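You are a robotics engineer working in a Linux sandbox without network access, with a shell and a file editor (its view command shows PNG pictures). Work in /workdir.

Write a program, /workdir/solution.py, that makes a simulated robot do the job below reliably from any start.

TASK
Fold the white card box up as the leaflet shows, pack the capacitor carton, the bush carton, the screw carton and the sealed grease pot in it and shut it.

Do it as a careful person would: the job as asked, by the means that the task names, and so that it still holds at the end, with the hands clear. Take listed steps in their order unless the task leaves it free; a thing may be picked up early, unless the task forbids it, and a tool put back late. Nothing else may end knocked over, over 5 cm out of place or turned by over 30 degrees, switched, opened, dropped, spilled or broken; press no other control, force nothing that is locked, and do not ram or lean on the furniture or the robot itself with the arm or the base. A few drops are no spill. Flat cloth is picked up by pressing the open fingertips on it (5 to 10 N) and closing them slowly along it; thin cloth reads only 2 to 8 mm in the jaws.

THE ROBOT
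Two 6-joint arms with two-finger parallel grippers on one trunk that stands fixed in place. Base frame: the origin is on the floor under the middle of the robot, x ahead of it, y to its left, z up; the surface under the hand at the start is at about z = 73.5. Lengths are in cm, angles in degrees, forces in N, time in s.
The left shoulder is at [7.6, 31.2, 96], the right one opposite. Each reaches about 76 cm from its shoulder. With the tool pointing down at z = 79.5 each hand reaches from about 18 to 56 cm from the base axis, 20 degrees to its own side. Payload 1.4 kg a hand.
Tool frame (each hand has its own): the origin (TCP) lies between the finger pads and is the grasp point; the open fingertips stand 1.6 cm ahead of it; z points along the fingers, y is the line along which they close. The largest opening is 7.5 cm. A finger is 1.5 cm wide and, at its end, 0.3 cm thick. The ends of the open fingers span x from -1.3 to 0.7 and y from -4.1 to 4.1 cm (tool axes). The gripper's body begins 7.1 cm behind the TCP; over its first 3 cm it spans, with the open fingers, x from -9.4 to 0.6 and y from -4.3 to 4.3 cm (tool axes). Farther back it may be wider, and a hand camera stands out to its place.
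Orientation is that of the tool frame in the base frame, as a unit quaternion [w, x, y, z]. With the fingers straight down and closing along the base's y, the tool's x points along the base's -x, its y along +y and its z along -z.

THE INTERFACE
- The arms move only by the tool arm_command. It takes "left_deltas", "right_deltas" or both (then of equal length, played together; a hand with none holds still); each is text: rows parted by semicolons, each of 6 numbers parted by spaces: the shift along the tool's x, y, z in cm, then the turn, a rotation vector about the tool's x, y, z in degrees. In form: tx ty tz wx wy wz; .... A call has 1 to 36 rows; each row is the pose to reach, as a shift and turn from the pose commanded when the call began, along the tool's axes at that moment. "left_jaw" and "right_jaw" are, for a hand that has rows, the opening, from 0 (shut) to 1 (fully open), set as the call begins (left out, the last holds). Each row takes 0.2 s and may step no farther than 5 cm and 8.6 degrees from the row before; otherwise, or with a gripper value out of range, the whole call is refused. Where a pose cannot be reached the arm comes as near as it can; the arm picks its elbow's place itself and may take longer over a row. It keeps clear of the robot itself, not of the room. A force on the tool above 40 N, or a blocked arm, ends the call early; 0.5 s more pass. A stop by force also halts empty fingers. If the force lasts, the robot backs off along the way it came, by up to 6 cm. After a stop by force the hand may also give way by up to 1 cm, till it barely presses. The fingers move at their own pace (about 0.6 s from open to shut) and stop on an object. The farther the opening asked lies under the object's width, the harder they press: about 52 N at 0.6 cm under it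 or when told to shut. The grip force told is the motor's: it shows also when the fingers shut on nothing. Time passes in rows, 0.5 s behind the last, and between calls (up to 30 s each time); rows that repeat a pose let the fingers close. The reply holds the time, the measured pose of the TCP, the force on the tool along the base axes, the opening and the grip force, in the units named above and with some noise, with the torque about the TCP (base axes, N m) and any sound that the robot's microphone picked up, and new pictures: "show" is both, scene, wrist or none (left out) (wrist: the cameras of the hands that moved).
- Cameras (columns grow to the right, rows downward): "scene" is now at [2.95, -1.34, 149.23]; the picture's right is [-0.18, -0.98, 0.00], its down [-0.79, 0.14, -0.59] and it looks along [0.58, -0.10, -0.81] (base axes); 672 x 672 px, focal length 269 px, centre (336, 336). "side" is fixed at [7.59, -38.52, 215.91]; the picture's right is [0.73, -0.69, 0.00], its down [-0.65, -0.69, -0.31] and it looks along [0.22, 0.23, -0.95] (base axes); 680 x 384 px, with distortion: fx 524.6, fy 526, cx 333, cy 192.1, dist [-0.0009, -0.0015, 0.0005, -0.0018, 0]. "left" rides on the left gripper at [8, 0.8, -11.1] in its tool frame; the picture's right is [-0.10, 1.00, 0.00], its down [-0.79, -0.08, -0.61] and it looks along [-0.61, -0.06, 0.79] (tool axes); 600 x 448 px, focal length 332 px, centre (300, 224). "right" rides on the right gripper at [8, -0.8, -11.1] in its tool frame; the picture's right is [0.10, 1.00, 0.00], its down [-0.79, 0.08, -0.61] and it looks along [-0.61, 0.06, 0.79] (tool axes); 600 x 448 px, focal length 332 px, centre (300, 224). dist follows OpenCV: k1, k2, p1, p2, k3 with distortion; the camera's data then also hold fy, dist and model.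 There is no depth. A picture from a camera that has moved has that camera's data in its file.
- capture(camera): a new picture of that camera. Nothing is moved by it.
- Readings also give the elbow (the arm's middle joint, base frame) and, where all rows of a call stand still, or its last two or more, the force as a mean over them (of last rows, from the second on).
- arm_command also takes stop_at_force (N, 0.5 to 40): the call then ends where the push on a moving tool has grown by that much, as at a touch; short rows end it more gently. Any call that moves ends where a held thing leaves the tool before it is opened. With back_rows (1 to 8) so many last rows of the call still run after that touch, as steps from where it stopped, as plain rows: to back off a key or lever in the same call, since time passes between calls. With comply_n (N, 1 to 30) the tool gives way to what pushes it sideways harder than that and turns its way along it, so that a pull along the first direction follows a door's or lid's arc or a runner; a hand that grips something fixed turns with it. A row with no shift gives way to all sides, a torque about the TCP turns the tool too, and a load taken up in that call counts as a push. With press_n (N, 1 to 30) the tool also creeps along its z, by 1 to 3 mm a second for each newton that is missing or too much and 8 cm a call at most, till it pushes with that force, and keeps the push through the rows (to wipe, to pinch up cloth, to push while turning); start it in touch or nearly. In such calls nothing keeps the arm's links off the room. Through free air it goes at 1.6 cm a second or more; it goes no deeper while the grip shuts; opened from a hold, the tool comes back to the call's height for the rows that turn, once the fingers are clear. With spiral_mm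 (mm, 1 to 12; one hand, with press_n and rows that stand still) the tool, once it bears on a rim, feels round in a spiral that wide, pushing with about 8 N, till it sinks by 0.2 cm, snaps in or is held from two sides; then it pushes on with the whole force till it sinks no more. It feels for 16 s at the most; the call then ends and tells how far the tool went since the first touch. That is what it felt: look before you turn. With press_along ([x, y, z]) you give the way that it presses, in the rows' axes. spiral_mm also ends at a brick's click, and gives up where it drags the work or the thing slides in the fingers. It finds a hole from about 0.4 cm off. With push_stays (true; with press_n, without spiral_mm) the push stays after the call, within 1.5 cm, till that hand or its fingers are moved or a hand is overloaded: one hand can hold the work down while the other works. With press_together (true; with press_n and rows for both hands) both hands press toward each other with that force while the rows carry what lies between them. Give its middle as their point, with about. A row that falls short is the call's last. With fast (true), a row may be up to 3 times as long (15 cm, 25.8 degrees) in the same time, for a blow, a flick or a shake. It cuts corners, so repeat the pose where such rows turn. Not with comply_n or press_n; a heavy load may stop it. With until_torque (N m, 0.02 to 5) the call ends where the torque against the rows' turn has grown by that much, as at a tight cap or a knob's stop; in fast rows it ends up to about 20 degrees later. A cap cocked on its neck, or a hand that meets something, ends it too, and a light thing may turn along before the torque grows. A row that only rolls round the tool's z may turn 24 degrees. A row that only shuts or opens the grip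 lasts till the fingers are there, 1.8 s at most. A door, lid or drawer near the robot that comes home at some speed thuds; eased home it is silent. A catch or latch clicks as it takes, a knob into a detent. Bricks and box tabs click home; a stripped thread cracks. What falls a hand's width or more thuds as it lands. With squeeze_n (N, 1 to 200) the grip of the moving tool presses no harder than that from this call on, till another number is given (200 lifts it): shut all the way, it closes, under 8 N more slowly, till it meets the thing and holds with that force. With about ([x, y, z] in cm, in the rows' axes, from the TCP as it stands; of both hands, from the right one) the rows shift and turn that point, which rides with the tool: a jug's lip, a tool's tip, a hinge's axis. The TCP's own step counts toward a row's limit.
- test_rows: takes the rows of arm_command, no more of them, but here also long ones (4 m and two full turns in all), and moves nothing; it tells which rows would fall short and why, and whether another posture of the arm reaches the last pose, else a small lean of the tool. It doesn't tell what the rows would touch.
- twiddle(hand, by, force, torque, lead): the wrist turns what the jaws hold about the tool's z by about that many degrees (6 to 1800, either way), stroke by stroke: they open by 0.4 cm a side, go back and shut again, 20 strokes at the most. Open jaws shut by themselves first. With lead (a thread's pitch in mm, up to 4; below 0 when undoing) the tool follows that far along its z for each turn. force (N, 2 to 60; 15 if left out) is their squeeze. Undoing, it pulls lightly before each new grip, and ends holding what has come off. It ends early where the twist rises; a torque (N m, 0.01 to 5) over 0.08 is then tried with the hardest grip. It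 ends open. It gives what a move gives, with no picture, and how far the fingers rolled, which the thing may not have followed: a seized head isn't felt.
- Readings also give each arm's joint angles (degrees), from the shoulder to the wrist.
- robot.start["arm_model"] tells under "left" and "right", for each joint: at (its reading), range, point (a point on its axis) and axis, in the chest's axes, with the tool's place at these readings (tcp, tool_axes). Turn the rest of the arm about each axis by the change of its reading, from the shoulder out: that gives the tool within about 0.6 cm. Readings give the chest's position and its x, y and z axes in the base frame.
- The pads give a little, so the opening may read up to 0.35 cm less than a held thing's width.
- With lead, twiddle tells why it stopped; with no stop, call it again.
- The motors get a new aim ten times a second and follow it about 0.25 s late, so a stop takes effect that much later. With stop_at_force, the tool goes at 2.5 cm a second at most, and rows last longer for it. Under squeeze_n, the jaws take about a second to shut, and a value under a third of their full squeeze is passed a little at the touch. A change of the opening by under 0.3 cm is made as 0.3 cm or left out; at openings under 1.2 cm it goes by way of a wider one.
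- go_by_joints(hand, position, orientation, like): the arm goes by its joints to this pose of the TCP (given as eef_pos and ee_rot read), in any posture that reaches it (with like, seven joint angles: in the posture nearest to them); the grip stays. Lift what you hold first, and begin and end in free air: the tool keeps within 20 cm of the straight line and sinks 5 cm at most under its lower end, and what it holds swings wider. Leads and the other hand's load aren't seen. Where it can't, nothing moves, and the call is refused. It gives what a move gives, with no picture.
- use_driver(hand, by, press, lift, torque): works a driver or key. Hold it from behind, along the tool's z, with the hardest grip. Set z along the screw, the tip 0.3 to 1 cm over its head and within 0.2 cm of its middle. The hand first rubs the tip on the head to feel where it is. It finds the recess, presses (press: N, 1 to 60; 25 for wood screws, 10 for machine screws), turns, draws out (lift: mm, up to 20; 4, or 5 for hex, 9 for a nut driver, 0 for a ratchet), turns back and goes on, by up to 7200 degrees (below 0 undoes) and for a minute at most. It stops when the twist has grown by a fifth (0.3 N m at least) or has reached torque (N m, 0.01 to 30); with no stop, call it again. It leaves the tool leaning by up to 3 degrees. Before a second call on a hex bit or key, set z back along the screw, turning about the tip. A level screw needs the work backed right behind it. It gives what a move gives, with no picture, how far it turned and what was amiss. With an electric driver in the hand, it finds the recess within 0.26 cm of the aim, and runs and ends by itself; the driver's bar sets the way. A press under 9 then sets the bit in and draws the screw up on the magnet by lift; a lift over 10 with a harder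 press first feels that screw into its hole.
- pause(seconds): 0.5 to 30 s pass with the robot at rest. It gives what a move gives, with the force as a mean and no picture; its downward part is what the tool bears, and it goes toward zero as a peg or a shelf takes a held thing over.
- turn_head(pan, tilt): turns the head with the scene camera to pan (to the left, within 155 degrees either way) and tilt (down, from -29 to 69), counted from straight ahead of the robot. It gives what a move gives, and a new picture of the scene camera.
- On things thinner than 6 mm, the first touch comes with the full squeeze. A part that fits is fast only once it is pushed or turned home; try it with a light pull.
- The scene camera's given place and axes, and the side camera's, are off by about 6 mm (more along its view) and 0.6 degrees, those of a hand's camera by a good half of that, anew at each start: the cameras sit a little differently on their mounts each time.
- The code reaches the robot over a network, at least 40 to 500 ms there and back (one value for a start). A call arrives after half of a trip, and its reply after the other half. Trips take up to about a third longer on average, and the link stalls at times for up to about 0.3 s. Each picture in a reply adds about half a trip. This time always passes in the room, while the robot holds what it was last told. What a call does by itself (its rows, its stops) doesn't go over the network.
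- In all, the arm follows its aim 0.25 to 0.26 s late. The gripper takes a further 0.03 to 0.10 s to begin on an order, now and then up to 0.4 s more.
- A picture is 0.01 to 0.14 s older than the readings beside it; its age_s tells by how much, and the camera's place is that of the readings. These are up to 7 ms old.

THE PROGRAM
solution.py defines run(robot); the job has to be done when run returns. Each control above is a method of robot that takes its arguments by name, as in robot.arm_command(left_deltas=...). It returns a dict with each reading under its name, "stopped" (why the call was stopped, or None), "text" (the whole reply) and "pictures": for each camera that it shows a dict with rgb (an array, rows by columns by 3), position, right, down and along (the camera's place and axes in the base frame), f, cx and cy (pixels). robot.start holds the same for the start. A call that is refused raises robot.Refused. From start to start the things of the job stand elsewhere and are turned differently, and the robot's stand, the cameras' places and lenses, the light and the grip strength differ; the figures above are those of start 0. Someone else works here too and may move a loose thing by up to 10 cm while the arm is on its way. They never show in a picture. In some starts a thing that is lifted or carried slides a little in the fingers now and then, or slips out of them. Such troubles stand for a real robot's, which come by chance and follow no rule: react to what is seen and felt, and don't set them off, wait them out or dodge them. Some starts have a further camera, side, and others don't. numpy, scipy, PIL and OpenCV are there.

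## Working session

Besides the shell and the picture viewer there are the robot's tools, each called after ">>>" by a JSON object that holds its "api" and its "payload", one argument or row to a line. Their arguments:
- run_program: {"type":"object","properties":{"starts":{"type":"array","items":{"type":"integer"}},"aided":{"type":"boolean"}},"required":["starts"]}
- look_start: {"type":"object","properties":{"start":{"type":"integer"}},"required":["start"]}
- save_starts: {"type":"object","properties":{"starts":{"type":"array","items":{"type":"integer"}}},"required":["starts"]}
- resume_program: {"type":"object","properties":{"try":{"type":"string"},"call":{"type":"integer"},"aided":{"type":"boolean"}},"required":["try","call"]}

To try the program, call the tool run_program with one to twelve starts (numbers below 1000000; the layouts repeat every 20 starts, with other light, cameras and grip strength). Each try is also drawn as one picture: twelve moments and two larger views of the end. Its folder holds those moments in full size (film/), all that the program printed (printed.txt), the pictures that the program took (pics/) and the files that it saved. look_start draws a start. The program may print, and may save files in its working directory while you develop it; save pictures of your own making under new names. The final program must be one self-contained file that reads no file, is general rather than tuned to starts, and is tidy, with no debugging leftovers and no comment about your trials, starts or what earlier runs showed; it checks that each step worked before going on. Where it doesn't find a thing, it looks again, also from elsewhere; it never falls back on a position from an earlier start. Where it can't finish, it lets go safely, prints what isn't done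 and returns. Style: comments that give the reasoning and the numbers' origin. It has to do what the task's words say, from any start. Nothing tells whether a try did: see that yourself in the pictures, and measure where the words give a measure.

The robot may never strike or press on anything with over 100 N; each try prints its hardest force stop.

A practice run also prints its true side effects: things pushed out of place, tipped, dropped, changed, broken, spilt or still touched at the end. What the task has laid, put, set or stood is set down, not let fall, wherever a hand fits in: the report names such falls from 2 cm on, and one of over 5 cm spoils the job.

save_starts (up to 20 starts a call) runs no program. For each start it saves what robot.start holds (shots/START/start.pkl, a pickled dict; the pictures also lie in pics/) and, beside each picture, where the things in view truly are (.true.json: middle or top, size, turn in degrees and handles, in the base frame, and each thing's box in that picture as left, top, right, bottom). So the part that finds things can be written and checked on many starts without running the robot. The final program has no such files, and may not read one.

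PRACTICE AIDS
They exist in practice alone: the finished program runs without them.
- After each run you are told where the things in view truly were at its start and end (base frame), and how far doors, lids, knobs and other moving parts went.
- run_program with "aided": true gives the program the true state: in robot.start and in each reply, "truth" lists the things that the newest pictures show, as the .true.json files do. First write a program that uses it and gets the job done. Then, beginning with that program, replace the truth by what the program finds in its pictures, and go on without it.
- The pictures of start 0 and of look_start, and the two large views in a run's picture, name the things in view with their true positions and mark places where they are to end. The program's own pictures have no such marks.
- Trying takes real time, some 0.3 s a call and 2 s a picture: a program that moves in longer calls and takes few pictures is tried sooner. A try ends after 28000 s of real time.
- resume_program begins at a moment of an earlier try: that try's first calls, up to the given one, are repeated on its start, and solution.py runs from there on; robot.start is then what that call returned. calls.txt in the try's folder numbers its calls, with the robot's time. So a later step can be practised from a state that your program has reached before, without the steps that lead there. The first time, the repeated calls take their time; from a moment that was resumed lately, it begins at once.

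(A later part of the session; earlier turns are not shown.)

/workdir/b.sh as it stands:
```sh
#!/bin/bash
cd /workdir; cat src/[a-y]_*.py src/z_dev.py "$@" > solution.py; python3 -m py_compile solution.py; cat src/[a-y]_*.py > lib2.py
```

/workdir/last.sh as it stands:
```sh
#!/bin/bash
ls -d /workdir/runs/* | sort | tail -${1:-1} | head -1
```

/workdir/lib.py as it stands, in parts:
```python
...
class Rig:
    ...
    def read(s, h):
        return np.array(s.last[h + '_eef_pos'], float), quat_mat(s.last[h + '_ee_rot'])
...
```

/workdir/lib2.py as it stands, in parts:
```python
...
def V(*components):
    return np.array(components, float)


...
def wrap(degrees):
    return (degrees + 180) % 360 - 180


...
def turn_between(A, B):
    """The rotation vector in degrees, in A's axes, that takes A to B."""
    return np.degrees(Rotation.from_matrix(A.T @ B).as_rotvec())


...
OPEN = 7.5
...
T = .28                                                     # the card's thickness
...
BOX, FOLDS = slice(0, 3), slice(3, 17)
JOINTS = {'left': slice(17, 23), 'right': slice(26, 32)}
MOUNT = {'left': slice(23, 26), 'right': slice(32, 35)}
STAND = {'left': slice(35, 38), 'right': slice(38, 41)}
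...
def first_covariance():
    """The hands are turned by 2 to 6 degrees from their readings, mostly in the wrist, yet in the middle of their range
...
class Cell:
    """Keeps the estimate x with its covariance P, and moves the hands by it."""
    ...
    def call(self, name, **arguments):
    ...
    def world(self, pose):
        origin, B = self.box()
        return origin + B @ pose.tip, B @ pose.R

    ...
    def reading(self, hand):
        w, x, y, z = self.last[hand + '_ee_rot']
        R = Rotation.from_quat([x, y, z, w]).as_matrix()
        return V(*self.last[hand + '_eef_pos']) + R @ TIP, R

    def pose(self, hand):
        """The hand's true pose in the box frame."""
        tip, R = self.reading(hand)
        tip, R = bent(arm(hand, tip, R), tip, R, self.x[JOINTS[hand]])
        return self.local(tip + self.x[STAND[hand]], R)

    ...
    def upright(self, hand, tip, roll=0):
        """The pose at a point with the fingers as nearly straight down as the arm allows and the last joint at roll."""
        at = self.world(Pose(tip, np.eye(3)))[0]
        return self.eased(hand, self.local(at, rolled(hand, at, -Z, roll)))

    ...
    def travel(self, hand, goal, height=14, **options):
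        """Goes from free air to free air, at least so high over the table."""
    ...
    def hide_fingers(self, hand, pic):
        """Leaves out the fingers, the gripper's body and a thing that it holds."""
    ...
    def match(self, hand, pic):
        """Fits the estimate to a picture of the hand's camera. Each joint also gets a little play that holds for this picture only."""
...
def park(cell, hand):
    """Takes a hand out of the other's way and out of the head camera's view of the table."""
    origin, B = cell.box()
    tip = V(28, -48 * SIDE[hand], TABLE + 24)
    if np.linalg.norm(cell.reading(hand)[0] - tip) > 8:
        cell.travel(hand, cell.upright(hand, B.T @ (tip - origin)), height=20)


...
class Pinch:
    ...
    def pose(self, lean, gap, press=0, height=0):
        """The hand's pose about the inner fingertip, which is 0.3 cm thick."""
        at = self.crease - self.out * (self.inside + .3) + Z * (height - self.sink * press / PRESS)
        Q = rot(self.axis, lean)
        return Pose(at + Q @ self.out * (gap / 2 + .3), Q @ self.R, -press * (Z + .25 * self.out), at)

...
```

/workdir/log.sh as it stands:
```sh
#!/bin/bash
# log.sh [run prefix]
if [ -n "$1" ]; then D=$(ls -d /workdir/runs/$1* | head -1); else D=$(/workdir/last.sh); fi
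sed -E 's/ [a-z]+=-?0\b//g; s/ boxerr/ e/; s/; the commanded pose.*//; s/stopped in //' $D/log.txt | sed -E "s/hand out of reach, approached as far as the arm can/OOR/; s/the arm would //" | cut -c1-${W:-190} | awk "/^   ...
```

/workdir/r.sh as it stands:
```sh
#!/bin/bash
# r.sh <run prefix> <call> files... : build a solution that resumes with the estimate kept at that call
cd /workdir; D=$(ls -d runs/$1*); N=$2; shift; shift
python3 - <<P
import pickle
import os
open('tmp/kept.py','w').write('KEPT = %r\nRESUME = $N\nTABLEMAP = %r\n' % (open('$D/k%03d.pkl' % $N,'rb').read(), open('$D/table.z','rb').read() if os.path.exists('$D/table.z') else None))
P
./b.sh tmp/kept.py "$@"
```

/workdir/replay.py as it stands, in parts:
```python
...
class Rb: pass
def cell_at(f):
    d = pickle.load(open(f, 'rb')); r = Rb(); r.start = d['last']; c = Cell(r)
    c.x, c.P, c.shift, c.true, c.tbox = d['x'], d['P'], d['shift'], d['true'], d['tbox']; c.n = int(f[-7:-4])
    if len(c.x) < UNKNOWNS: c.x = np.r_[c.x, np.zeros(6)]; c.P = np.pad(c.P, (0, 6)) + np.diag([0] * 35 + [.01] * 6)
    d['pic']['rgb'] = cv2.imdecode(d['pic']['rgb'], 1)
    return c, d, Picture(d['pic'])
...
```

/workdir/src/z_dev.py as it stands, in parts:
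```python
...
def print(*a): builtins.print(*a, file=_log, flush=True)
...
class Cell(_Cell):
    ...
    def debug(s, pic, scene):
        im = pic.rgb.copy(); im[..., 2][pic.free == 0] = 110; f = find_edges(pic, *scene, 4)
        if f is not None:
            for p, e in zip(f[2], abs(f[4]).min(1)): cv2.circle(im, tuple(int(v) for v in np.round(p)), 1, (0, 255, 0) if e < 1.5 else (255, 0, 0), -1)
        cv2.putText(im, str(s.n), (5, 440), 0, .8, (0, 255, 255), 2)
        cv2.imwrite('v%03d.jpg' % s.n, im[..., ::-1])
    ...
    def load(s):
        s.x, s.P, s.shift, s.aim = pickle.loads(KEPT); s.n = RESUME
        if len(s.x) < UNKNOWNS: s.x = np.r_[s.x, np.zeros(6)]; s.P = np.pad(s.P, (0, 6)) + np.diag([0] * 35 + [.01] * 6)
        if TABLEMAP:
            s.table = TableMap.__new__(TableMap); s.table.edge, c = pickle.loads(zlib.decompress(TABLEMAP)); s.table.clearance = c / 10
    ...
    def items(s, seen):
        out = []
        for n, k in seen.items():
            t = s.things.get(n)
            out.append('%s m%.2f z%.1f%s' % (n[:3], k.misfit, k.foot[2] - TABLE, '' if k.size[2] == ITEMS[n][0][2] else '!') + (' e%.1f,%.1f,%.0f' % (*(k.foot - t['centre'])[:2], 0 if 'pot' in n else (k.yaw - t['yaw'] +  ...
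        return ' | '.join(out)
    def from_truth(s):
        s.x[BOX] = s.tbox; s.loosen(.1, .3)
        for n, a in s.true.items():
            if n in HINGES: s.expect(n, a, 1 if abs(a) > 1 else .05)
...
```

```bash
cd /workdir; cat > tmp/c116.py <<'E'
import sys; sys.argv=['x','095_start116']
exec(open('/workdir/replay.py').read().split("if __name__")[0])
res=[]
for j4 in (-12,-8,-4,0,4):
  for j5 in (-4,0,4):
   for j6 in (-4,0,4):
    c,d,pic = cell_at(D+'/s021.pkl'); c.views={}
    c.hide_fingers('left',pic)
    P=c.P; k=[20,21,22]
    c.x = c.x + P[:,k] @ np.linalg.solve(P[np.ix_(k,k)], V(j4,j5,j6))
    r=c.match('left',pic); res.append((r['good'],r,c.views[r['good']],(j4,j5,j6)))
res.sort(key=lambda r:-r[0])
for g,r,v,s in res[:6]:
    e=r['x'][BOX]-c.tbox; e[2]=wrap(e[2]); print(s,r['good'],'%.2f'%r['share'],r['x'][JOINTS['left']],r['x'][MOUNT['left']],r['x'][STAND['left']],e)
c.debug(pic,res[0][2]); print(c.shift, d['last']['left_eef_pos'], d['last']['left_joint angles'], {k:v for k,v in d['pic'].items() if k!='rgb'})
E
python3 tmp/c116.py; cat runs/095_start116/pics/02[0-9]_left.json | head -50 | tr -d ' \n'; echo; grep -h "cal left" runs/09[35]*/log.txt runs/08[467]*/log.txt | cut -c1-100
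```

```text
(-4, 4, -4) 178 0.54 [ 0.4  -0.6  -0.06 -7.24 -0.84 -2.55] [-0.1  -0.13 -0.01] [-3.26 -0.35  0.48] [-0.09  0.17 -0.06]
(-8, 4, -4) 173 0.53 [ 0.37 -0.42  0.22 -8.03 -1.   -2.44] [-0.11 -0.08 -0.  ] [-3.45 -0.38  0.7 ] [-0.07  0.16 -0.13]
(0, 0, -4) 172 0.52 [ 0.31 -0.64 -0.41 -6.82 -1.33 -2.97] [ 0.02 -0.15 -0.01] [-3.27 -0.42  0.26] [-0.08  0.21  0.32]
(-4, 0, -4) 171 0.52 [ 0.29 -0.52 -0.11 -7.44 -1.39 -2.93] [ 0.   -0.11 -0.01] [-3.38 -0.42  0.48] [-0.07  0.19  0.28]
(-4, 0, 0) 168 0.51 [ 0.39 -0.44 -0.14 -7.7  -1.18 -1.78] [ 0.01 -0.1  -0.07] [-3.51 -0.52  0.49] [-0.04  0.13 -0.64]
(-8, 0, -4) 166 0.50 [ 0.26 -0.31  0.16 -8.32 -1.59 -2.83] [-0.01 -0.06 -0.  ] [-3.61 -0.47  0.7 ] [-0.06  0.18  0.22]
{'left': array([ 0.25, -0.09, -0.12]), 'right': array([ 0.12, -0.15, -0.06])} [38.27, -10.61, 85.25] [51.5, 67.5, 0.0, 28.1, 72.8, 89.9, -0.1] {'f': 331.5, 'cx': np.float64(300.0), 'cy': np.float64(224.0), 'position': array([32.78, -2.23, 94.51]), 'right': array([0.84, 0.54, 0.02]), 'down': array([ 0.34, -0.55,  0.76]), 'along': array([ 0.42, -0.63, -0.65])}
{"position":[32.78,-2.23,94.51],"right":[0.839,0.5439,0.0191],"down":[0.3421,-0.5542,0.7588],"along":[0.4233,-0.6301,-0.651],"f":331.5,"cx":300.0,"cy":224.0,"age_s":0.134}
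17 cal left True [-0.    0.13  0.25] [ 0.03  0.1   0.36  3.81  0.73 -1.1 ] [] boxerr -0.0 -0.1 -0.8 
18 cal left True [-0.18  0.38 -0.6 ] [ 0.09  0.15  0.07  0.48 -0.32 -3.18] [] boxerr 0.2 -0.1 -2.7 m
16 cal left True [-0.71  0.02  0.88] [-0.19  0.2  -0.03  0.44 -1.18 -0.54] [] boxerr 0.1 -0.1 -0.3 m
19 cal left True [ 0.35 -0.32  0.03] [-0.1   0.28  0.06  1.01  0.66 -0.18] [] boxerr -0.1 -0.1 1.5 m
25 cal left True [ 0.16  0.07 -0.11] [-0.44  0.2   0.07  2.   -0.6   3.01] [] boxerr 0.1 -0.0 1.7 m3
16 cal left True [-0.56  0.07  0.69] [-0.07  0.23 -0.13 -1.44  0.19  0.88] [] boxerr -0.1 0.0 0.7 m2
19 cal left False [0. 0. 0.] [-0.37 -0.17 -0.37 -0.42 -0.8  -0.14] [] boxerr 0.4 -0.2 -1.0 m231
21 cal left True [ 0.47 -0.04 -0.44] [-0.33 -0.21 -0.64 -0.13 -1.23 -1.47] [] boxerr 0.3 -0.2 0.1 m2
18 cal left True [-0.01  0.2   0.14] [-0.17  0.11 -0.17 -1.49 -0.42  0.96] [] boxerr -0.0 0.0 -0.1 m
13 cal left True [ 0.14 -0.51 -0.1 ] [-0.44  0.16 -0.02  1.69 -1.39  1.51] [] boxerr 0.1 -0.2 0.0 m2
14 cal left True [-0.14 -0.15  0.2 ] [-0.29  0.22  0.19  1.47 -0.89  0.54] [] boxerr 0.1 -0.2 -0.6 m
18 cal left True [ 0.48  0.   -0.52] [-0.3   0.28 -0.    0.32 -1.21  0.94] [] boxerr -0.1 -0.1 -1.2 
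16 cal left True [ 0.21  0.11 -0.45] [-0.09  0.18 -0.1  -1.36  0.12  1.62] [] boxerr 0.1 -0.1 -0.7 m
22 cal left False [0. 0. 0.] [-0.1   0.44  0.27  2.48 -1.2   0.58] [] boxerr 0.2 -0.1 1.8 m307
24 cal left True [-0.31 -0.21  0.34] [-0.14  0.37  0.49  2.51 -1.14  1.67] [] boxerr 0.3 -0.1 0.9 m1
21 cal left True [ 0.3   0.12 -0.41] [-0.3   0.1   0.02  2.09 -1.76 -0.08] [] boxerr 0.1 -0.2 -0.1 m
27 cal left True [-0.94  0.19  0.74] [-0.16  0.06  0.12  1.62 -1.08  2.09] [] boxerr 0.2 -0.1 -0.1 m
28 cal left True [ 0.1   0.14 -0.14] [-0.12  0.19 -0.2  -1.   -0.9   1.13] [] boxerr 0.1 -0.1 -0.8 m
21 cal left True [ 0.25 -0.09 -0.12] [ 0.07 -0.47 -0.67 -7.    0.47 -0.67] [] boxerr -1.6 -1.2 -1.7 
19 cal left True [-0.33 -0.25  0.41] [ 0.12 -0.16 -0.05 -1.32 -2.18 -0.29] [] boxerr 0.8 0.2 0.6 m29
15 cal left True [-0.47 -0.05  0.2 ] [-0.23  0.35  0.15  2.21 -0.6   2.28] [] boxerr -0.1 -0.1 1.9 m
19 cal left True [ 0.2  -0.07  0.26] [-0.11  0.25 -0.14 -0.72 -0.55  0.87] [] boxerr 0.0 0.1 0.5 m30
17 cal left True [0.2  0.14 0.07] [ 0.02  0.16  0.34  3.51  0.92 -1.31] [] boxerr -0.1 -0.1 -0.6 m17
15 cal left True [-0.38  0.14  0.5 ] [ 0.08  0.14  0.06  0.72 -0.94 -2.89] [] boxerr 0.4 -0.3 -2.9 m
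16 cal left True [-0.75 -0.01  0.37] [-0.15  0.19 -0.05  0.2  -1.67  0.06] [] boxerr 0.2 -0.3 -0.9 m
19 cal left True [ 0.16 -0.18 -0.35] [-0.11  0.34  0.09  1.2   0.54 -0.25] [] boxerr -0.2 -0.0 2.1 m
19 cal left True [ 0.03 -0.36  0.1 ] [ 0.79  0.79  0.62  1.25  0.06 -1.89] [] boxerr 0.2 0.9 0.7 m12
16 cal left True [ 0.35 -0.3  -0.08] [-0.69  0.15  0.46  0.   -0.55 -2.99] [] boxerr -0.7 -1.0 -3.6 
15 cal left True [ 0.05  0.41 -0.12] [-0.26  0.31  0.12  0.02 -1.86 -0.61] [] boxerr 0.1 0.0 -0.5 m2
17 cal left True [-0.89  0.23  0.46] [-0.62 -0.98 -0.27  1.54  0.56 -0.98] [] boxerr -0.4 -0.9 -1.6 
15 cal left True [-0.3   0.01  0.13] [-0.63 -0.07  0.08 -0.92  0.81  0.45] [] boxerr -0.5 -0.5 -0.5 
16 cal left True [-0.45  0.09  0.59] [ 0.33  0.27  0.36  1.16 -1.44  1.14] [] boxerr 0.1 0.4 1.6 m27
16 cal left False [0. 0. 0.] [ 0.52  0.24  0.12  1.37 -0.87  1.34] [] boxerr 0.6 -0.2 -0.0 m286
18 cal left True [ 0.34 -0.35 -0.45] [ 0.54  0.37  0.09  1.24 -1.22  0.8 ] [] boxerr 0.5 -0.1 0.5 m2
28 cal left True [ 0.44  0.14 -0.45] [ 1.    0.24  0.03  1.74 -2.57  0.18] [] boxerr 0.8 1.1 1.1 m25
19 cal left True [ 0.13 -0.17  0.35] [ 0.55  0.35 -0.13 -1.   -1.42  0.61] [] boxerr 1.4 0.7 1.1 m30
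18 cal left True [-0.06 -0.11  0.1 ] [-1.08 -0.66 -0.63 -3.08  0.74 -2.35] [] boxerr 0.0 -1.2 -2.2 m
16 cal left True [-0.25 -0.32 -0.38] [ 1.35  0.55  0.4   1.56 -0.87  2.48] [] boxerr 0.5 0.7 3.2 m26
18 cal left True [-0.19 -0.08  0.01] [-0.17  0.13  0.06 -0.81 -0.52  0.56] [] boxerr 0.4 0.2 0.9 m22
19 cal left True [-0.06  0.17 -0.21] [-0.08  0.39  0.05  1.15  0.45 -0.6 ] [] boxerr -0.1 -0.0 2.5 m
18 cal left True [-0.03  0.11 -0.04] [-0.32  0.07 -0.03  2.05 -0.18  2.91] [] boxerr 0.3 -0.0 2.0 m2
15 cal left True [-0.33 -0.04  0.14] [-0.04  0.22 -0.14 -1.58  0.37  0.87] [] boxerr -0.0 0.0 1.1 m2
16 cal left False [0. 0. 0.] [-0.65 -0.    0.05  1.94 -0.6   0.68] [] boxerr 0.2 -0.2 -0.6 m298
18 cal left True [ 0.25 -0.39 -0.47] [-0.66  0.19  0.21  1.59 -1.14  0.37] [] boxerr 0.2 -0.2 -0.3 m
16 cal left True [ 0.9  -0.12 -0.77] [-0.34  0.37 -0.09  0.06 -1.69  1.02] [] boxerr 0.0 -0.3 -0.4 m
17 cal left True [ 0.35 -0.02 -0.32] [-0.06  0.17 -0.04 -1.31  0.19  1.79] [] boxerr 0.1 0.0 -1.4 m2
31 cal left False [0. 0. 0.] [-0.19  0.28  0.26  2.84 -0.89  2.13] [] boxerr 0.2 -0.0 -0.4 m302
33 cal left True [-0.14 -0.25  0.18] [-0.21  0.24  0.4   2.87 -0.89  2.45] [] boxerr 0.2 -0.1 -0.7 m
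29 cal left True [ 0.46  0.12 -0.42] [-0.39 -0.01  0.04  2.22 -1.85  0.13] [] boxerr 0.1 -0.1 -0.8 m
28 cal left True [-0.15  0.49 -0.7 ] [-0.15  0.07  0.15  1.51 -0.78  2.21] [] boxerr 0.3 -0.1 0.2 m3
19 cal left True [ 0.14 -0.11  0.08] [-0.32  0.01 -0.39 -1.86 -2.52 -0.16] [] boxerr 0.2 -0.1 0.3 m2
16 cal left True [-0.15 -0.32 -0.33] [-0.36  0.58  0.14  2.62 -0.47  2.12] [] boxerr -0.0 -0.0 1.4 m
17 cal left True [-0.28  0.01 -0.06] [-0.08  0.27 -0.19 -0.81 -0.47  1.09] [] boxerr 0.2 0.1 0.8 m29
19 cal left True [-0.25  0.13 -0.27] [-0.2   0.52 -0.05  1.2   0.5  -0.68] [] boxerr -0.1 -0.1 1.8 m
17 cal left True [-0.1  -0.01 -0.46] [-0.03  0.05 -0.08 -0.75 -0.86 -0.41] [] boxerr 0.3 -0.1 -1.0 m
19 cal left True [ 0.06 -0.16  0.31] [-0.3   0.28 -0.18 -0.86 -1.07  1.14] [] boxerr 0.1 -0.0 -0.2 m
18 cal left True [-0.34 -0.07 -0.08] [-0.04  0.24 -0.01 -0.93 -0.49  1.13] [] boxerr 0.3 0.1 0.8 m30
```

View /workdir/tmp/rp/v021.jpg

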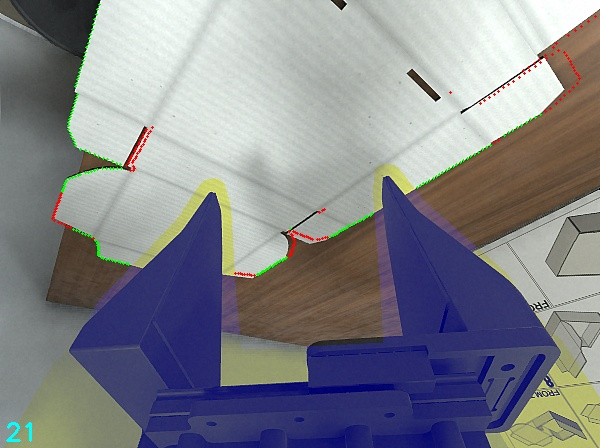

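```bash
cd /workdir; cat > tmp/c116.py <<'E'
import sys; sys.argv=['x','095_start116']
exec(open('/workdir/replay.py').read().split("if __name__")[0])
first=None
for n in (21,198,201,207):
  res=[]
  for j4 in (-12,-8,-4):
   for j5 in (-3,3):
    for j6 in (-4,0,4):
      c,d,pic = cell_at(D+'/s%03d.pkl'%n); c.views={}
      c.hide_fingers('left',pic)
      c.x[:]=0; c.P=first_covariance(); c.from_truth(); c.P[STAND['left'],STAND['left']]+=np.eye(3)*1
      P=c.P; k=[20,21,22]
      c.x = c.x + P[:,k] @ np.linalg.solve(P[np.ix_(k,k)], V(j4,j5,j6))
      r=c.match('left',pic); res.append((r['good'],r,c.views[r['good']],(j4,j5,j6)))
  res.sort(key=lambda r:-r[0])
  for g,r,v,s in res[:2]:
    c.x=r['x']; t,R=c.world(c.pose('left')); t0,R0=c.reading('left')
    print(n,r['good'],'%.2f'%r['share'],r['x'][JOINTS['left']],r['x'][STAND['left']],'tip err',t-t0,'rot',R0@turn_between(R0,R), d['last']['left_joint angles'])
  c.debug(pic,res[0][2])
E
python3 tmp/c116.py
```

```text
21 295 0.90 [ 0.22 -0.01  0.55 -7.44  0.4  -3.17] [-1.87  0.55  2.04] tip err [-0.04 -2.03  2.08] rot [-6.14 -3.34  3.18] [51.5, 67.5, 0.0, 28.1, 72.8, 89.9, -0.1]
21 293 0.89 [ 0.27 -0.01  0.54 -7.44  0.1  -2.95] [-1.94  0.49  2.03] tip err [ 0.01 -2.    2.08] rot [-5.93 -3.63  3.09] [51.5, 67.5, 0.0, 28.1, 72.8, 89.9, -0.1]
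198 187 0.95 [ 0.08  0.05  0.1  -3.01 -0.06 -3.16] [-1.5   0.59  0.19] tip err [-0.52 -0.35  0.26] rot [-1.55 -1.03  3.01] [40.4, 66.3, 0.0, 42.9, 61.1, 70.2, 41.1]
198 186 0.94 [-0.09  0.15  0.44 -3.66 -0.13 -3.6 ] [-1.43  0.77  0.44] tip err [-0.5  -0.35  0.28] rot [-1.61 -1.06  3.26] [40.4, 66.3, 0.0, 42.9, 61.1, 70.2, 41.1]
201 209 0.87 [-0.11  0.15  0.45 -3.46 -0.15 -3.5 ] [-1.25  0.54  0.34] tip err [-0.8  -0.68  0.44] rot [-3.17 -0.3   3.02] [54.7, 58.2, 0.0, 45.6, 48.2, 88.3, -3.2]
201 208 0.87 [ 0.02  0.16  0.44 -3.47 -0.06 -3.16] [-1.37  0.45  0.33] tip err [-0.81 -0.7   0.44] rot [-3.14 -0.38  2.81] [54.7, 58.2, 0.0, 45.6, 48.2, 88.3, -3.2]
207 198 0.94 [-0.12  0.26  0.75 -4.05 -0.17 -3.45] [-1.51  0.78  0.64] tip err [-0.71 -0.63  0.48] rot [-2.93 -0.96  3.15] [50.8, 65.2, 0.0, 31.1, 63.6, 87.4, 41.0]
207 197 0.93 [ 0.02  0.15  0.4  -3.52 -0.1  -3.08] [-1.59  0.64  0.37] tip err [-0.74 -0.61  0.45] rot [-2.84 -0.99  2.92] [50.8, 65.2, 0.0, 31.1, 63.6, 87.4, 41.0]
```

```bash
cd /workdir; cat > tmp/mov.py <<'E'
import sys; sys.argv=['x','095_start116']
exec(open('/workdir/replay.py').read().split("if __name__")[0])
import re, json
for D in sorted(glob.glob('/workdir/runs/095_start*')):
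    F={}
    for l in open(D+'/forces.txt'):
        m=re.match(r'(\d+) (\w) tip \[(.*?)\]',l); F[int(m[1])]=(m[2],V(*map(float,m[3].split())))
    T_=[float(l.split()[1]) for l in open(D+'/calls.txt')]
    out=[]; dts=[]
    for f in sorted(glob.glob(D+'/s[0-9]*.pkl')):
        d=pickle.load(open(f,'rb')); r=Rb(); r.start=d['last']; c=Cell(r); c.x=d['x']; n=int(f[-7:-4])
        if n-1 in F and F[n-1][0]==d['hand'][0]:
            e=np.linalg.norm(c.pose(d['hand']).tip-F[n-1][1]); out.append((round(e,2),n)); dts.append(T_[n-1]-T_[n-2])
    out.sort(reverse=True); print(D[-3:], 'dt %.2f'%np.median(dts), 'median %.2f'%np.median([o[0] for o in out]), [(float(a),b) for a,b in out[:8]])
E
python3 tmp/mov.py; sed -n 18,22p runs/095_start116/calls.txt; sed -n '/^19 /,/^23 /p' runs/095_start116/forces.txt
```

```text
112 dt 0.30 median 0.00 [(0.01, 580), (0.01, 551), (0.01, 536), (0.01, 468), (0.01, 457), (0.01, 423), (0.01, 401), (0.01, 367)]
113 dt 0.10 median 0.01 [(0.01, 556), (0.01, 552), (0.01, 542), (0.01, 527), (0.01, 468), (0.01, 465), (0.01, 431), (0.01, 429)]
114 dt 0.10 median 0.01 [(0.01, 598), (0.01, 569), (0.01, 521), (0.01, 510), (0.01, 507), (0.01, 499), (0.01, 495), (0.01, 485)]
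115 dt 0.20 median 0.00 [(0.01, 634), (0.01, 624), (0.01, 609), (0.01, 579), (0.01, 561), (0.01, 550), (0.01, 539), (0.01, 521)]
116 dt 0.00 median 0.01 [(0.01, 239), (0.01, 237), (0.01, 230), (0.01, 227), (0.01, 223), (0.01, 217), (0.01, 211), (0.01, 205)]
117 dt 0.10 median 0.00 [(0.01, 150), (0.01, 148), (0.01, 136), (0.01, 103), (0.01, 93), (0.01, 65), (0.01, 58), (0.01, 19)]
118 dt 0.10 median 0.00 [(0.01, 562), (0.01, 494), (0.01, 476), (0.01, 462), (0.01, 456), (0.01, 454), (0.01, 426), (0.01, 401)]
119 dt 0.10 median 0.01 [(0.01, 675), (0.01, 631), (0.01, 598), (0.01, 591), (0.01, 578), (0.01, 576), (0.01, 567), (0.01, 558)]
120 dt 0.10 median 0.00 [(0.01, 242), (0.01, 236), (0.01, 216), (0.01, 212), (0.01, 203), (0.01, 169), (0.01, 159), (0.01, 121)]
121 dt 0.40 median 0.00 [(0.01, 536), (0.01, 526), (0.01, 511), (0.01, 496), (0.01, 463), (0.01, 456), (0.01, 432), (0.01, 423)]
122 dt 0.20 median 0.01 [(0.01, 562), (0.01, 482), (0.01, 469), (0.01, 467), (0.01, 458), (0.01, 386), (0.01, 363), (0.01, 354)]
123 dt 0.30 median 0.00 [(0.01, 570), (0.01, 560), (0.01, 530), (0.01, 511), (0.01, 486), (0.01, 482), (0.01, 473), (0.01, 471)]
18 33.3 s capture
19 37.6 s arm_command
20 43.2 s arm_command
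21 43.2 s capture
22 50.4 s arm_command
19 r tip [12.4  31.55 23.9 ] F [ 2. -3. -1.] gap 7.50 grip 0
20 l tip [ 4.09 -6.28 10.14] F [-2.  2.  1.] gap 7.50 grip 0
22 l tip [ 17.79 -65.08  23.42] F [ 2.  2. -2.] gap 7.50 grip 0
23 r tip [-0.16 -0.05  2.42] F [0. 0. 2.] gap 0.00 grip 40
```

```bash
cd /workdir; cat > tmp/mov.py <<'E'
import sys; sys.argv=['x','095_start116']
exec(open('/workdir/replay.py').read().split("if __name__")[0])
import re, json
for D in sorted(glob.glob('/workdir/runs/095_start*')):
    T_=[float(l.split()[1]) for l in open(D+'/calls.txt')]
    L={'left':[], 'right':[]}
    for f in sorted(glob.glob(D+'/s[0-9]*.pkl')):
        d=pickle.load(open(f,'rb')); r=Rb(); r.start=d['last']; c=Cell(r); n=int(f[-7:-4]); tip,R=c.reading(d['hand'])
        A=np.column_stack([d['pic'][k] for k in ('right','down','along')])
        L[d['hand']].append((n,R.T@(d['pic']['position']-tip),R.T@A))
    out=[]
    for h,l in L.items():
        m=np.median([x[1] for x in l],0); M=np.median([x[2] for x in l],0)
        out+=[(round(float(np.linalg.norm(x[1]-m)),2), round(float(np.linalg.norm(turn_between(M,x[2]))),1), x[0]) for x in l]
    out.sort(reverse=True); print(D[-3:], 'median %.2f'%np.median([o[0] for o in out]), out[:6])
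E
python3 tmp/mov.py
```

```text
112 median 0.05 [(0.13, 0.5, 477), (0.13, 0.2, 134), (0.13, 0.1, 68), (0.11, 0.4, 98), (0.11, 0.1, 293), (0.1, 0.2, 496)]
113 median 0.06 [(0.15, 0.2, 40), (0.13, 0.2, 542), (0.13, 0.2, 396), (0.12, 0.2, 527), (0.12, 0.2, 354), (0.1, 0.2, 345)]
114 median 0.04 [(0.12, 0.1, 357), (0.12, 0.0, 27), (0.11, 0.1, 297), (0.09, 0.2, 255), (0.08, 0.1, 584), (0.08, 0.1, 514)]
115 median 0.06 [(0.17, 0.2, 110), (0.14, 0.3, 400), (0.14, 0.1, 609), (0.13, 0.2, 80), (0.13, 0.1, 624), (0.12, 0.3, 49)]
116 median 0.05 [(0.11, 0.0, 214), (0.1, 0.1, 198), (0.1, 0.1, 68), (0.09, 0.2, 207), (0.09, 0.2, 205), (0.09, 0.1, 7)]
117 median 0.04 [(0.08, 0.1, 136), (0.08, 0.1, 16), (0.08, 0.1, 14), (0.06, 0.1, 103), (0.06, 0.1, 82), (0.05, 0.1, 148)]
118 median 0.05 [(0.14, 0.1, 99), (0.1, 0.2, 326), (0.09, 0.2, 363), (0.09, 0.1, 426), (0.08, 0.1, 558), (0.08, 0.1, 548)]
119 median 0.05 [(0.13, 0.1, 548), (0.13, 0.1, 532), (0.1, 0.2, 65), (0.1, 0.1, 661), (0.1, 0.1, 510), (0.1, 0.1, 125)]
120 median 0.04 [(0.11, 0.2, 222), (0.1, 0.2, 216), (0.09, 0.1, 130), (0.09, 0.1, 94), (0.07, 0.1, 17), (0.06, 0.1, 209)]
121 median 0.05 [(0.14, 0.2, 401), (0.12, 0.1, 77), (0.11, 0.2, 187), (0.1, 0.2, 147), (0.09, 0.2, 387), (0.09, 0.2, 378)]
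122 median 0.05 [(0.13, 0.1, 562), (0.13, 0.1, 547), (0.11, 0.2, 363), (0.1, 0.1, 80), (0.1, 0.1, 66), (0.1, 0.1, 28)]
123 median 0.06 [(0.17, 0.2, 201), (0.16, 0.3, 273), (0.16, 0.2, 108), (0.15, 0.2, 46), (0.13, 0.2, 38), (0.13, 0.1, 545)]
```

```bash
cd /workdir; cat > tmp/age.py <<'E'
import sys; sys.argv=['x','095_start116']
exec(open('/workdir/replay.py').read().split("if __name__")[0])
import json
pics=sorted(glob.glob(D+'/pics/*_left.json')+glob.glob(D+'/pics/*_right.json'))
J=[json.load(open(p)) for p in pics]
for f in sorted(glob.glob(D+'/s[0-9]*.pkl'))[:26]:
    c,d,pic=cell_at(f); c.views={}
    age=[j.get('age_s') for j in J if np.allclose(j['position'],d['pic']['position'],atol=.005)]
    c.hide_fingers(d['hand'],pic); r=c.match(d['hand'],pic)
    print(c.n,d['hand'],age,r['good'],'%.2f'%r['share'],end=' | ')
E
python3 tmp/age.py
```

```text
Traceback (most recent call last):
  File "/workdir/tmp/age.py", line 10, in <module>
    print(c.n,d['hand'],age,r['good'],'%.2f'%r['share'],end=' | ')
    ~~~~~^^^^^^^^^^^^^^^^^^^^^^^^^^^^^^^^^^^^^^^^^^^^^^^^^^^^^^^^^
TypeError: print() got an unexpected keyword argument 'end'
```

```bash
cd /workdir; sed -i "s/    print(c.n/    builtins.print(c.n/" tmp/age.py; python3 tmp/age.py
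```

```text
5 right [0.114] 218 0.84 | 7 right [0.123] 155 0.91 | 16 right [0.13] 185 0.78 | 18 right [0.137] 188 0.78 | 21 left [0.134] 66 0.20 | 28 right [0.11] 213 0.85 | 30 right [0.124] 204 0.86 | 32 right [0.13] 143 0.69 | 40 right [0.122] 117 0.83 | 42 right [0.124] 165 0.84 | 50 right [0.111] 133 0.77 | 59 right [0.122] 132 0.73 | 68 right [0.131] 110 0.82 | 78 right [0.113] 106 0.82 | 92 right [0.125] 106 0.83 | 94 right [0.111] 98 0.59 | 100 right [0.104] 151 0.70 | 102 right [0.11] 137 0.76 | 111 right [0.128] 132 0.94 | 119 right [0.134] 126 0.81 | 128 right [0.106] 130 0.88 | 137 right [0.132] 134 0.89 | 146 right [0.105] 137 0.88 | 156 right [0.111] 127 0.98 | 173 right [0.129] 26 0.21 | 187 right [0.112] 132 1.00 | 
```

```bash
cd /workdir; cat > exp/age116.py <<'E'
import time
def run(robot):
    cell = Cell(robot); cell.load(); cell.allow = 5; hand = 'left'
    def shots(tag, sleeps):
        pics = []
        for s in sleeps:
            time.sleep(s); pics.append(cell.call('capture', camera=hand)['pictures'][hand])
        g = [cv2.cvtColor(p['rgb'], cv2.COLOR_RGB2GRAY).astype('f')[:190] for p in pics]
        print(tag, [(p.get('age_s'), np.round(cv2.phaseCorrelate(a, g[-1])[0], 1).tolist(), round(float(abs(a - g[-1]).mean()), 1)) for p, a in zip(pics, g)])
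    park(cell, 'right')
    for k in range(3):
        cell.travel(hand, cell.upright(hand, V(4, -6, 10), 0), gap=OPEN)
        shots('now', (0, 0, .1, .3, 1) if k < 2 else (.25, 0, 1))
        park(cell, hand)
E
./r.sh 095_start116 18 exp/age116.py
```

```text
(no output)
```

>>> {"api": "resume_program", "payload": {
  "try": "095_start116",
  "call": 18,
  "aided": true
}}

```text
start 116: the program ran to its end; ended at 76 s after 20 calls; force stops 0; side effects: none; picture: runs/098_start116/film.png
truly, at the start (base frame, cm): white card box middle [44.9, -8.2, 73.6], turned 177.0 degrees; capacitor carton middle [42.2, 22.8, 75.8], turned 98.0 degrees; white card box inside top [44.9, -8.3, 73.8], turned 177.0 degrees; bush carton middle [47.1, 30.7, 75.7], turned 98.0 degrees; screw carton middle [53.1, 24.5, 75.6], turned 98.0 degrees; sealed grease pot middle [57.0, 32.1, 75.7], turned 98.0 degrees; white card box right side middle [33.1, -7.5, 73.6], turned to 0.0 degrees (shut 90.0, open 0.0); white card box right front ear middle [33.8, 3.7, 73.6], turned to -0.0 degrees (shut 90.0, open 0.0); white card box right back ear middle [32.5, -18.7, 73.6], turned to 0.0 degrees (shut 90.0, open 0.0); spares board middle [49.1, 27.4, 74.1], turned 98.0 degrees; white card box front wall middle [45.6, 3.1, 73.6], turned to -0.0 degrees (shut 90.0, open 0.0); white card box wall top middle [45.7, 6.1, 73.6], turned to -0.0 degrees (shut 90.0, open 0.0); white card box back wall middle [44.2, -19.5, 73.6], turned to -0.0 degrees (shut 90.0, open 0.0); white card box inner wall middle [45.9, 9.0, 73.6], turned to -0.0 degrees (shut 90.0, open 0.0); white card box right lid wing middle [32.9, -30.0, 73.6], turned to 0.0 degrees (shut 90.0, open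 0.0); white card box left side middle [56.7, -8.9, 73.6], turned to 0.0 degrees (shut 90.0, open 0.0)
truly, at the end (base frame, cm): white card box middle [42.0, -17.3, 73.7], turned 177.0 degrees; capacitor carton middle [42.2, 22.8, 75.8], turned 98.0 degrees; white card box inside top [42.0, -17.5, 73.8], turned 177.0 degrees; bush carton middle [47.1, 30.7, 75.7], turned 98.0 degrees; screw carton middle [53.1, 24.5, 75.6], turned 98.0 degrees; sealed grease pot middle [57.0, 32.1, 75.7], turned 98.0 degrees; white card box right lid wing middle [30.0, -39.2, 73.7], turned to 0.0 degrees (shut 90.0, open 0.0); white card box lid flap middle [40.3, -49.7, 73.6], turned to 0.0 degrees (shut 90.0, open 0.0); white card box lid middle [40.8, -39.4, 73.7], turned to -0.0 degrees (shut 90.0, open 0.0); white card box right back ear middle [29.6, -27.9, 73.7], turned to 0.0 degrees (shut 90.0, open 0.0); white card box back wall middle [41.4, -28.6, 73.7], turned to 0.0 degrees (shut 90.0, open 0.0); white card box left lid wing middle [51.5, -40.3, 73.7], turned to 0.0 degrees (shut 90.0, open 0.0); spares board middle [49.1, 27.4, 74.1], turned 98.0 degrees; white card box left back ear middle [53.2, -29.2, 73.7], turned to 0.0 degrees (shut 90.0, open 0.0); white card box right side middle [30.2, -16.7, 73.7], turned to 0.0 degrees (shut 90.0, open 0.0)
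truly, parts that move: white card box right side turns from 90 (shut) to 0 (open) degrees: 0 at the start, 0 to 0 on the way, 0 at the end; white card box right front ear turns from 90 (shut) to 0 (open) degrees: -0 at the start, -0 to -0 on the way, 0 at the end; white card box right back ear turns from 90 (shut) to 0 (open) degrees: 0 at the start, 0 to 0 on the way, 0 at the end; white card box front wall turns from 90 (shut) to 0 (open) degrees: -0 at the start, -0 to -0 on the way, 0 at the end; white card box wall top turns from 90 (shut) to 0 (open) degrees: -0 at the start, -0 to -0 on the way, 0 at the end; white card box back wall turns from 90 (shut) to 0 (open) degrees: -0 at the start, -0 to -0 on the way, 0 at the end; white card box inner wall turns from 90 (shut) to 0 (open) degrees: -0 at the start, -0 to -0 on the way, 0 at the end; white card box right lid wing turns from 90 (shut) to 0 (open) degrees: 0 at the start, 0 to 0 on the way, 0 at the end
```

```bash
cd /workdir; W=400 ./log.sh; cat $(./last.sh)/calls.txt | sed -n 19,40p | tr '\n' ';'
```

```text
now [(0.105, [-0.2, 0.3], 26.2), (0.118, [0.1, 0.4], 26.4), (0.131, [3.9, 38.1], 24.3), (0.11, [0.1, -0.3], 15.9), (0.111, [0.0, 0.0], 0.0)]
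now [(0.126, [-0.1, -0.1], 22.2), (0.106, [-0.0, 0.0], 19.6), (0.129, [-0.0, -0.4], 18.4), (0.108, [0.0, 0.1], 2.3), (0.109, [0.0, 0.0], 0.0)]
now [(0.116, [0.2, 7.9], 16.2), (0.13, [0.1, 3.0], 18.8), (0.107, [0.0, 0.0], 0.0)]
19 37.1 s arm_command;20 42.8 s arm_command;21 42.8 s capture;22 42.9 s capture;23 43.0 s capture;24 43.4 s capture;25 44.5 s capture;26 50.1 s arm_command;27 55.7 s arm_command;28 55.8 s capture;29 55.9 s capture;30 56.0 s capture;31 56.4 s capture;32 57.5 s capture;33 63.1 s arm_command;34 68.7 s arm_command;35 69.0 s capture;36 69.1 s capture;37 70.2 s capture;38 76.2 s arm_command;
```

```bash
cd /workdir; D=$(./last.sh); python3 - <<E
import glob,cv2,json,numpy as np
f=sorted(glob.glob('$D/pics/*left.png'))[-13:]
ims=[cv2.imread(p) for p in f]; g=[cv2.cvtColor(i,cv2.COLOR_BGR2GRAY) for i in ims]
for k,p in enumerate(f):
    ref=4 if k<5 else 9 if k<10 else 12
    pts=cv2.goodFeaturesToTrack(g[ref][:230],30,.05,10); q,st,_=cv2.calcOpticalFlowPyrLK(g[ref],g[k],pts,None,winSize=(31,31),maxLevel=4)
    print(p[-12:],json.load(open(p[:-3]+'json'))['position'],np.median((q-pts)[st[:,0]>0,0],0).round(1),g[k].mean().round(1))
out=[np.dstack([g[a],g[b],g[b]]) for a,b in ((0,4),(1,4),(2,4),(3,4),(10,12),(11,12))]
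cv2.imwrite('tmp/a.png',cv2.resize(np.vstack([np.hstack(out[:3]),np.hstack(out[3:])]),None,fx=.7,fy=.7))
E
```

```text
029_left.png [32.72, -2.22, 94.41] [ -0.  -38.2] 112.4
030_left.png [32.74, -2.3, 94.51] [ -2.3 -36.5] 121.7
031_left.png [32.72, -2.35, 94.49] [ -2.4 -35.3] 117.6
032_left.png [32.77, -2.38, 94.47] [ -0.  -17.5] 118.0
033_left.png [32.73, -2.33, 94.4] [0. 0.] 120.0
038_left.png [32.68, -2.2, 94.49] [ -0.1 -26.7] 122.1
039_left.png [32.69, -2.22, 94.46] [ -0.1 -26.2] 117.4
040_left.png [32.7, -2.21, 94.45] [  0.  -17.9] 111.7
041_left.png [32.65, -2.18, 94.38] [-0.  -0.2] 119.2
042_left.png [32.65, -2.18, 94.37] [0. 0.] 118.3
047_left.png [32.35, -2.26, 94.71] [-0.  -7.5] 121.3
048_left.png [32.34, -2.24, 94.7] [ 0.1 -3.2] 116.7
049_left.png [32.34, -2.24, 94.67] [0. 0.] 128.8
```

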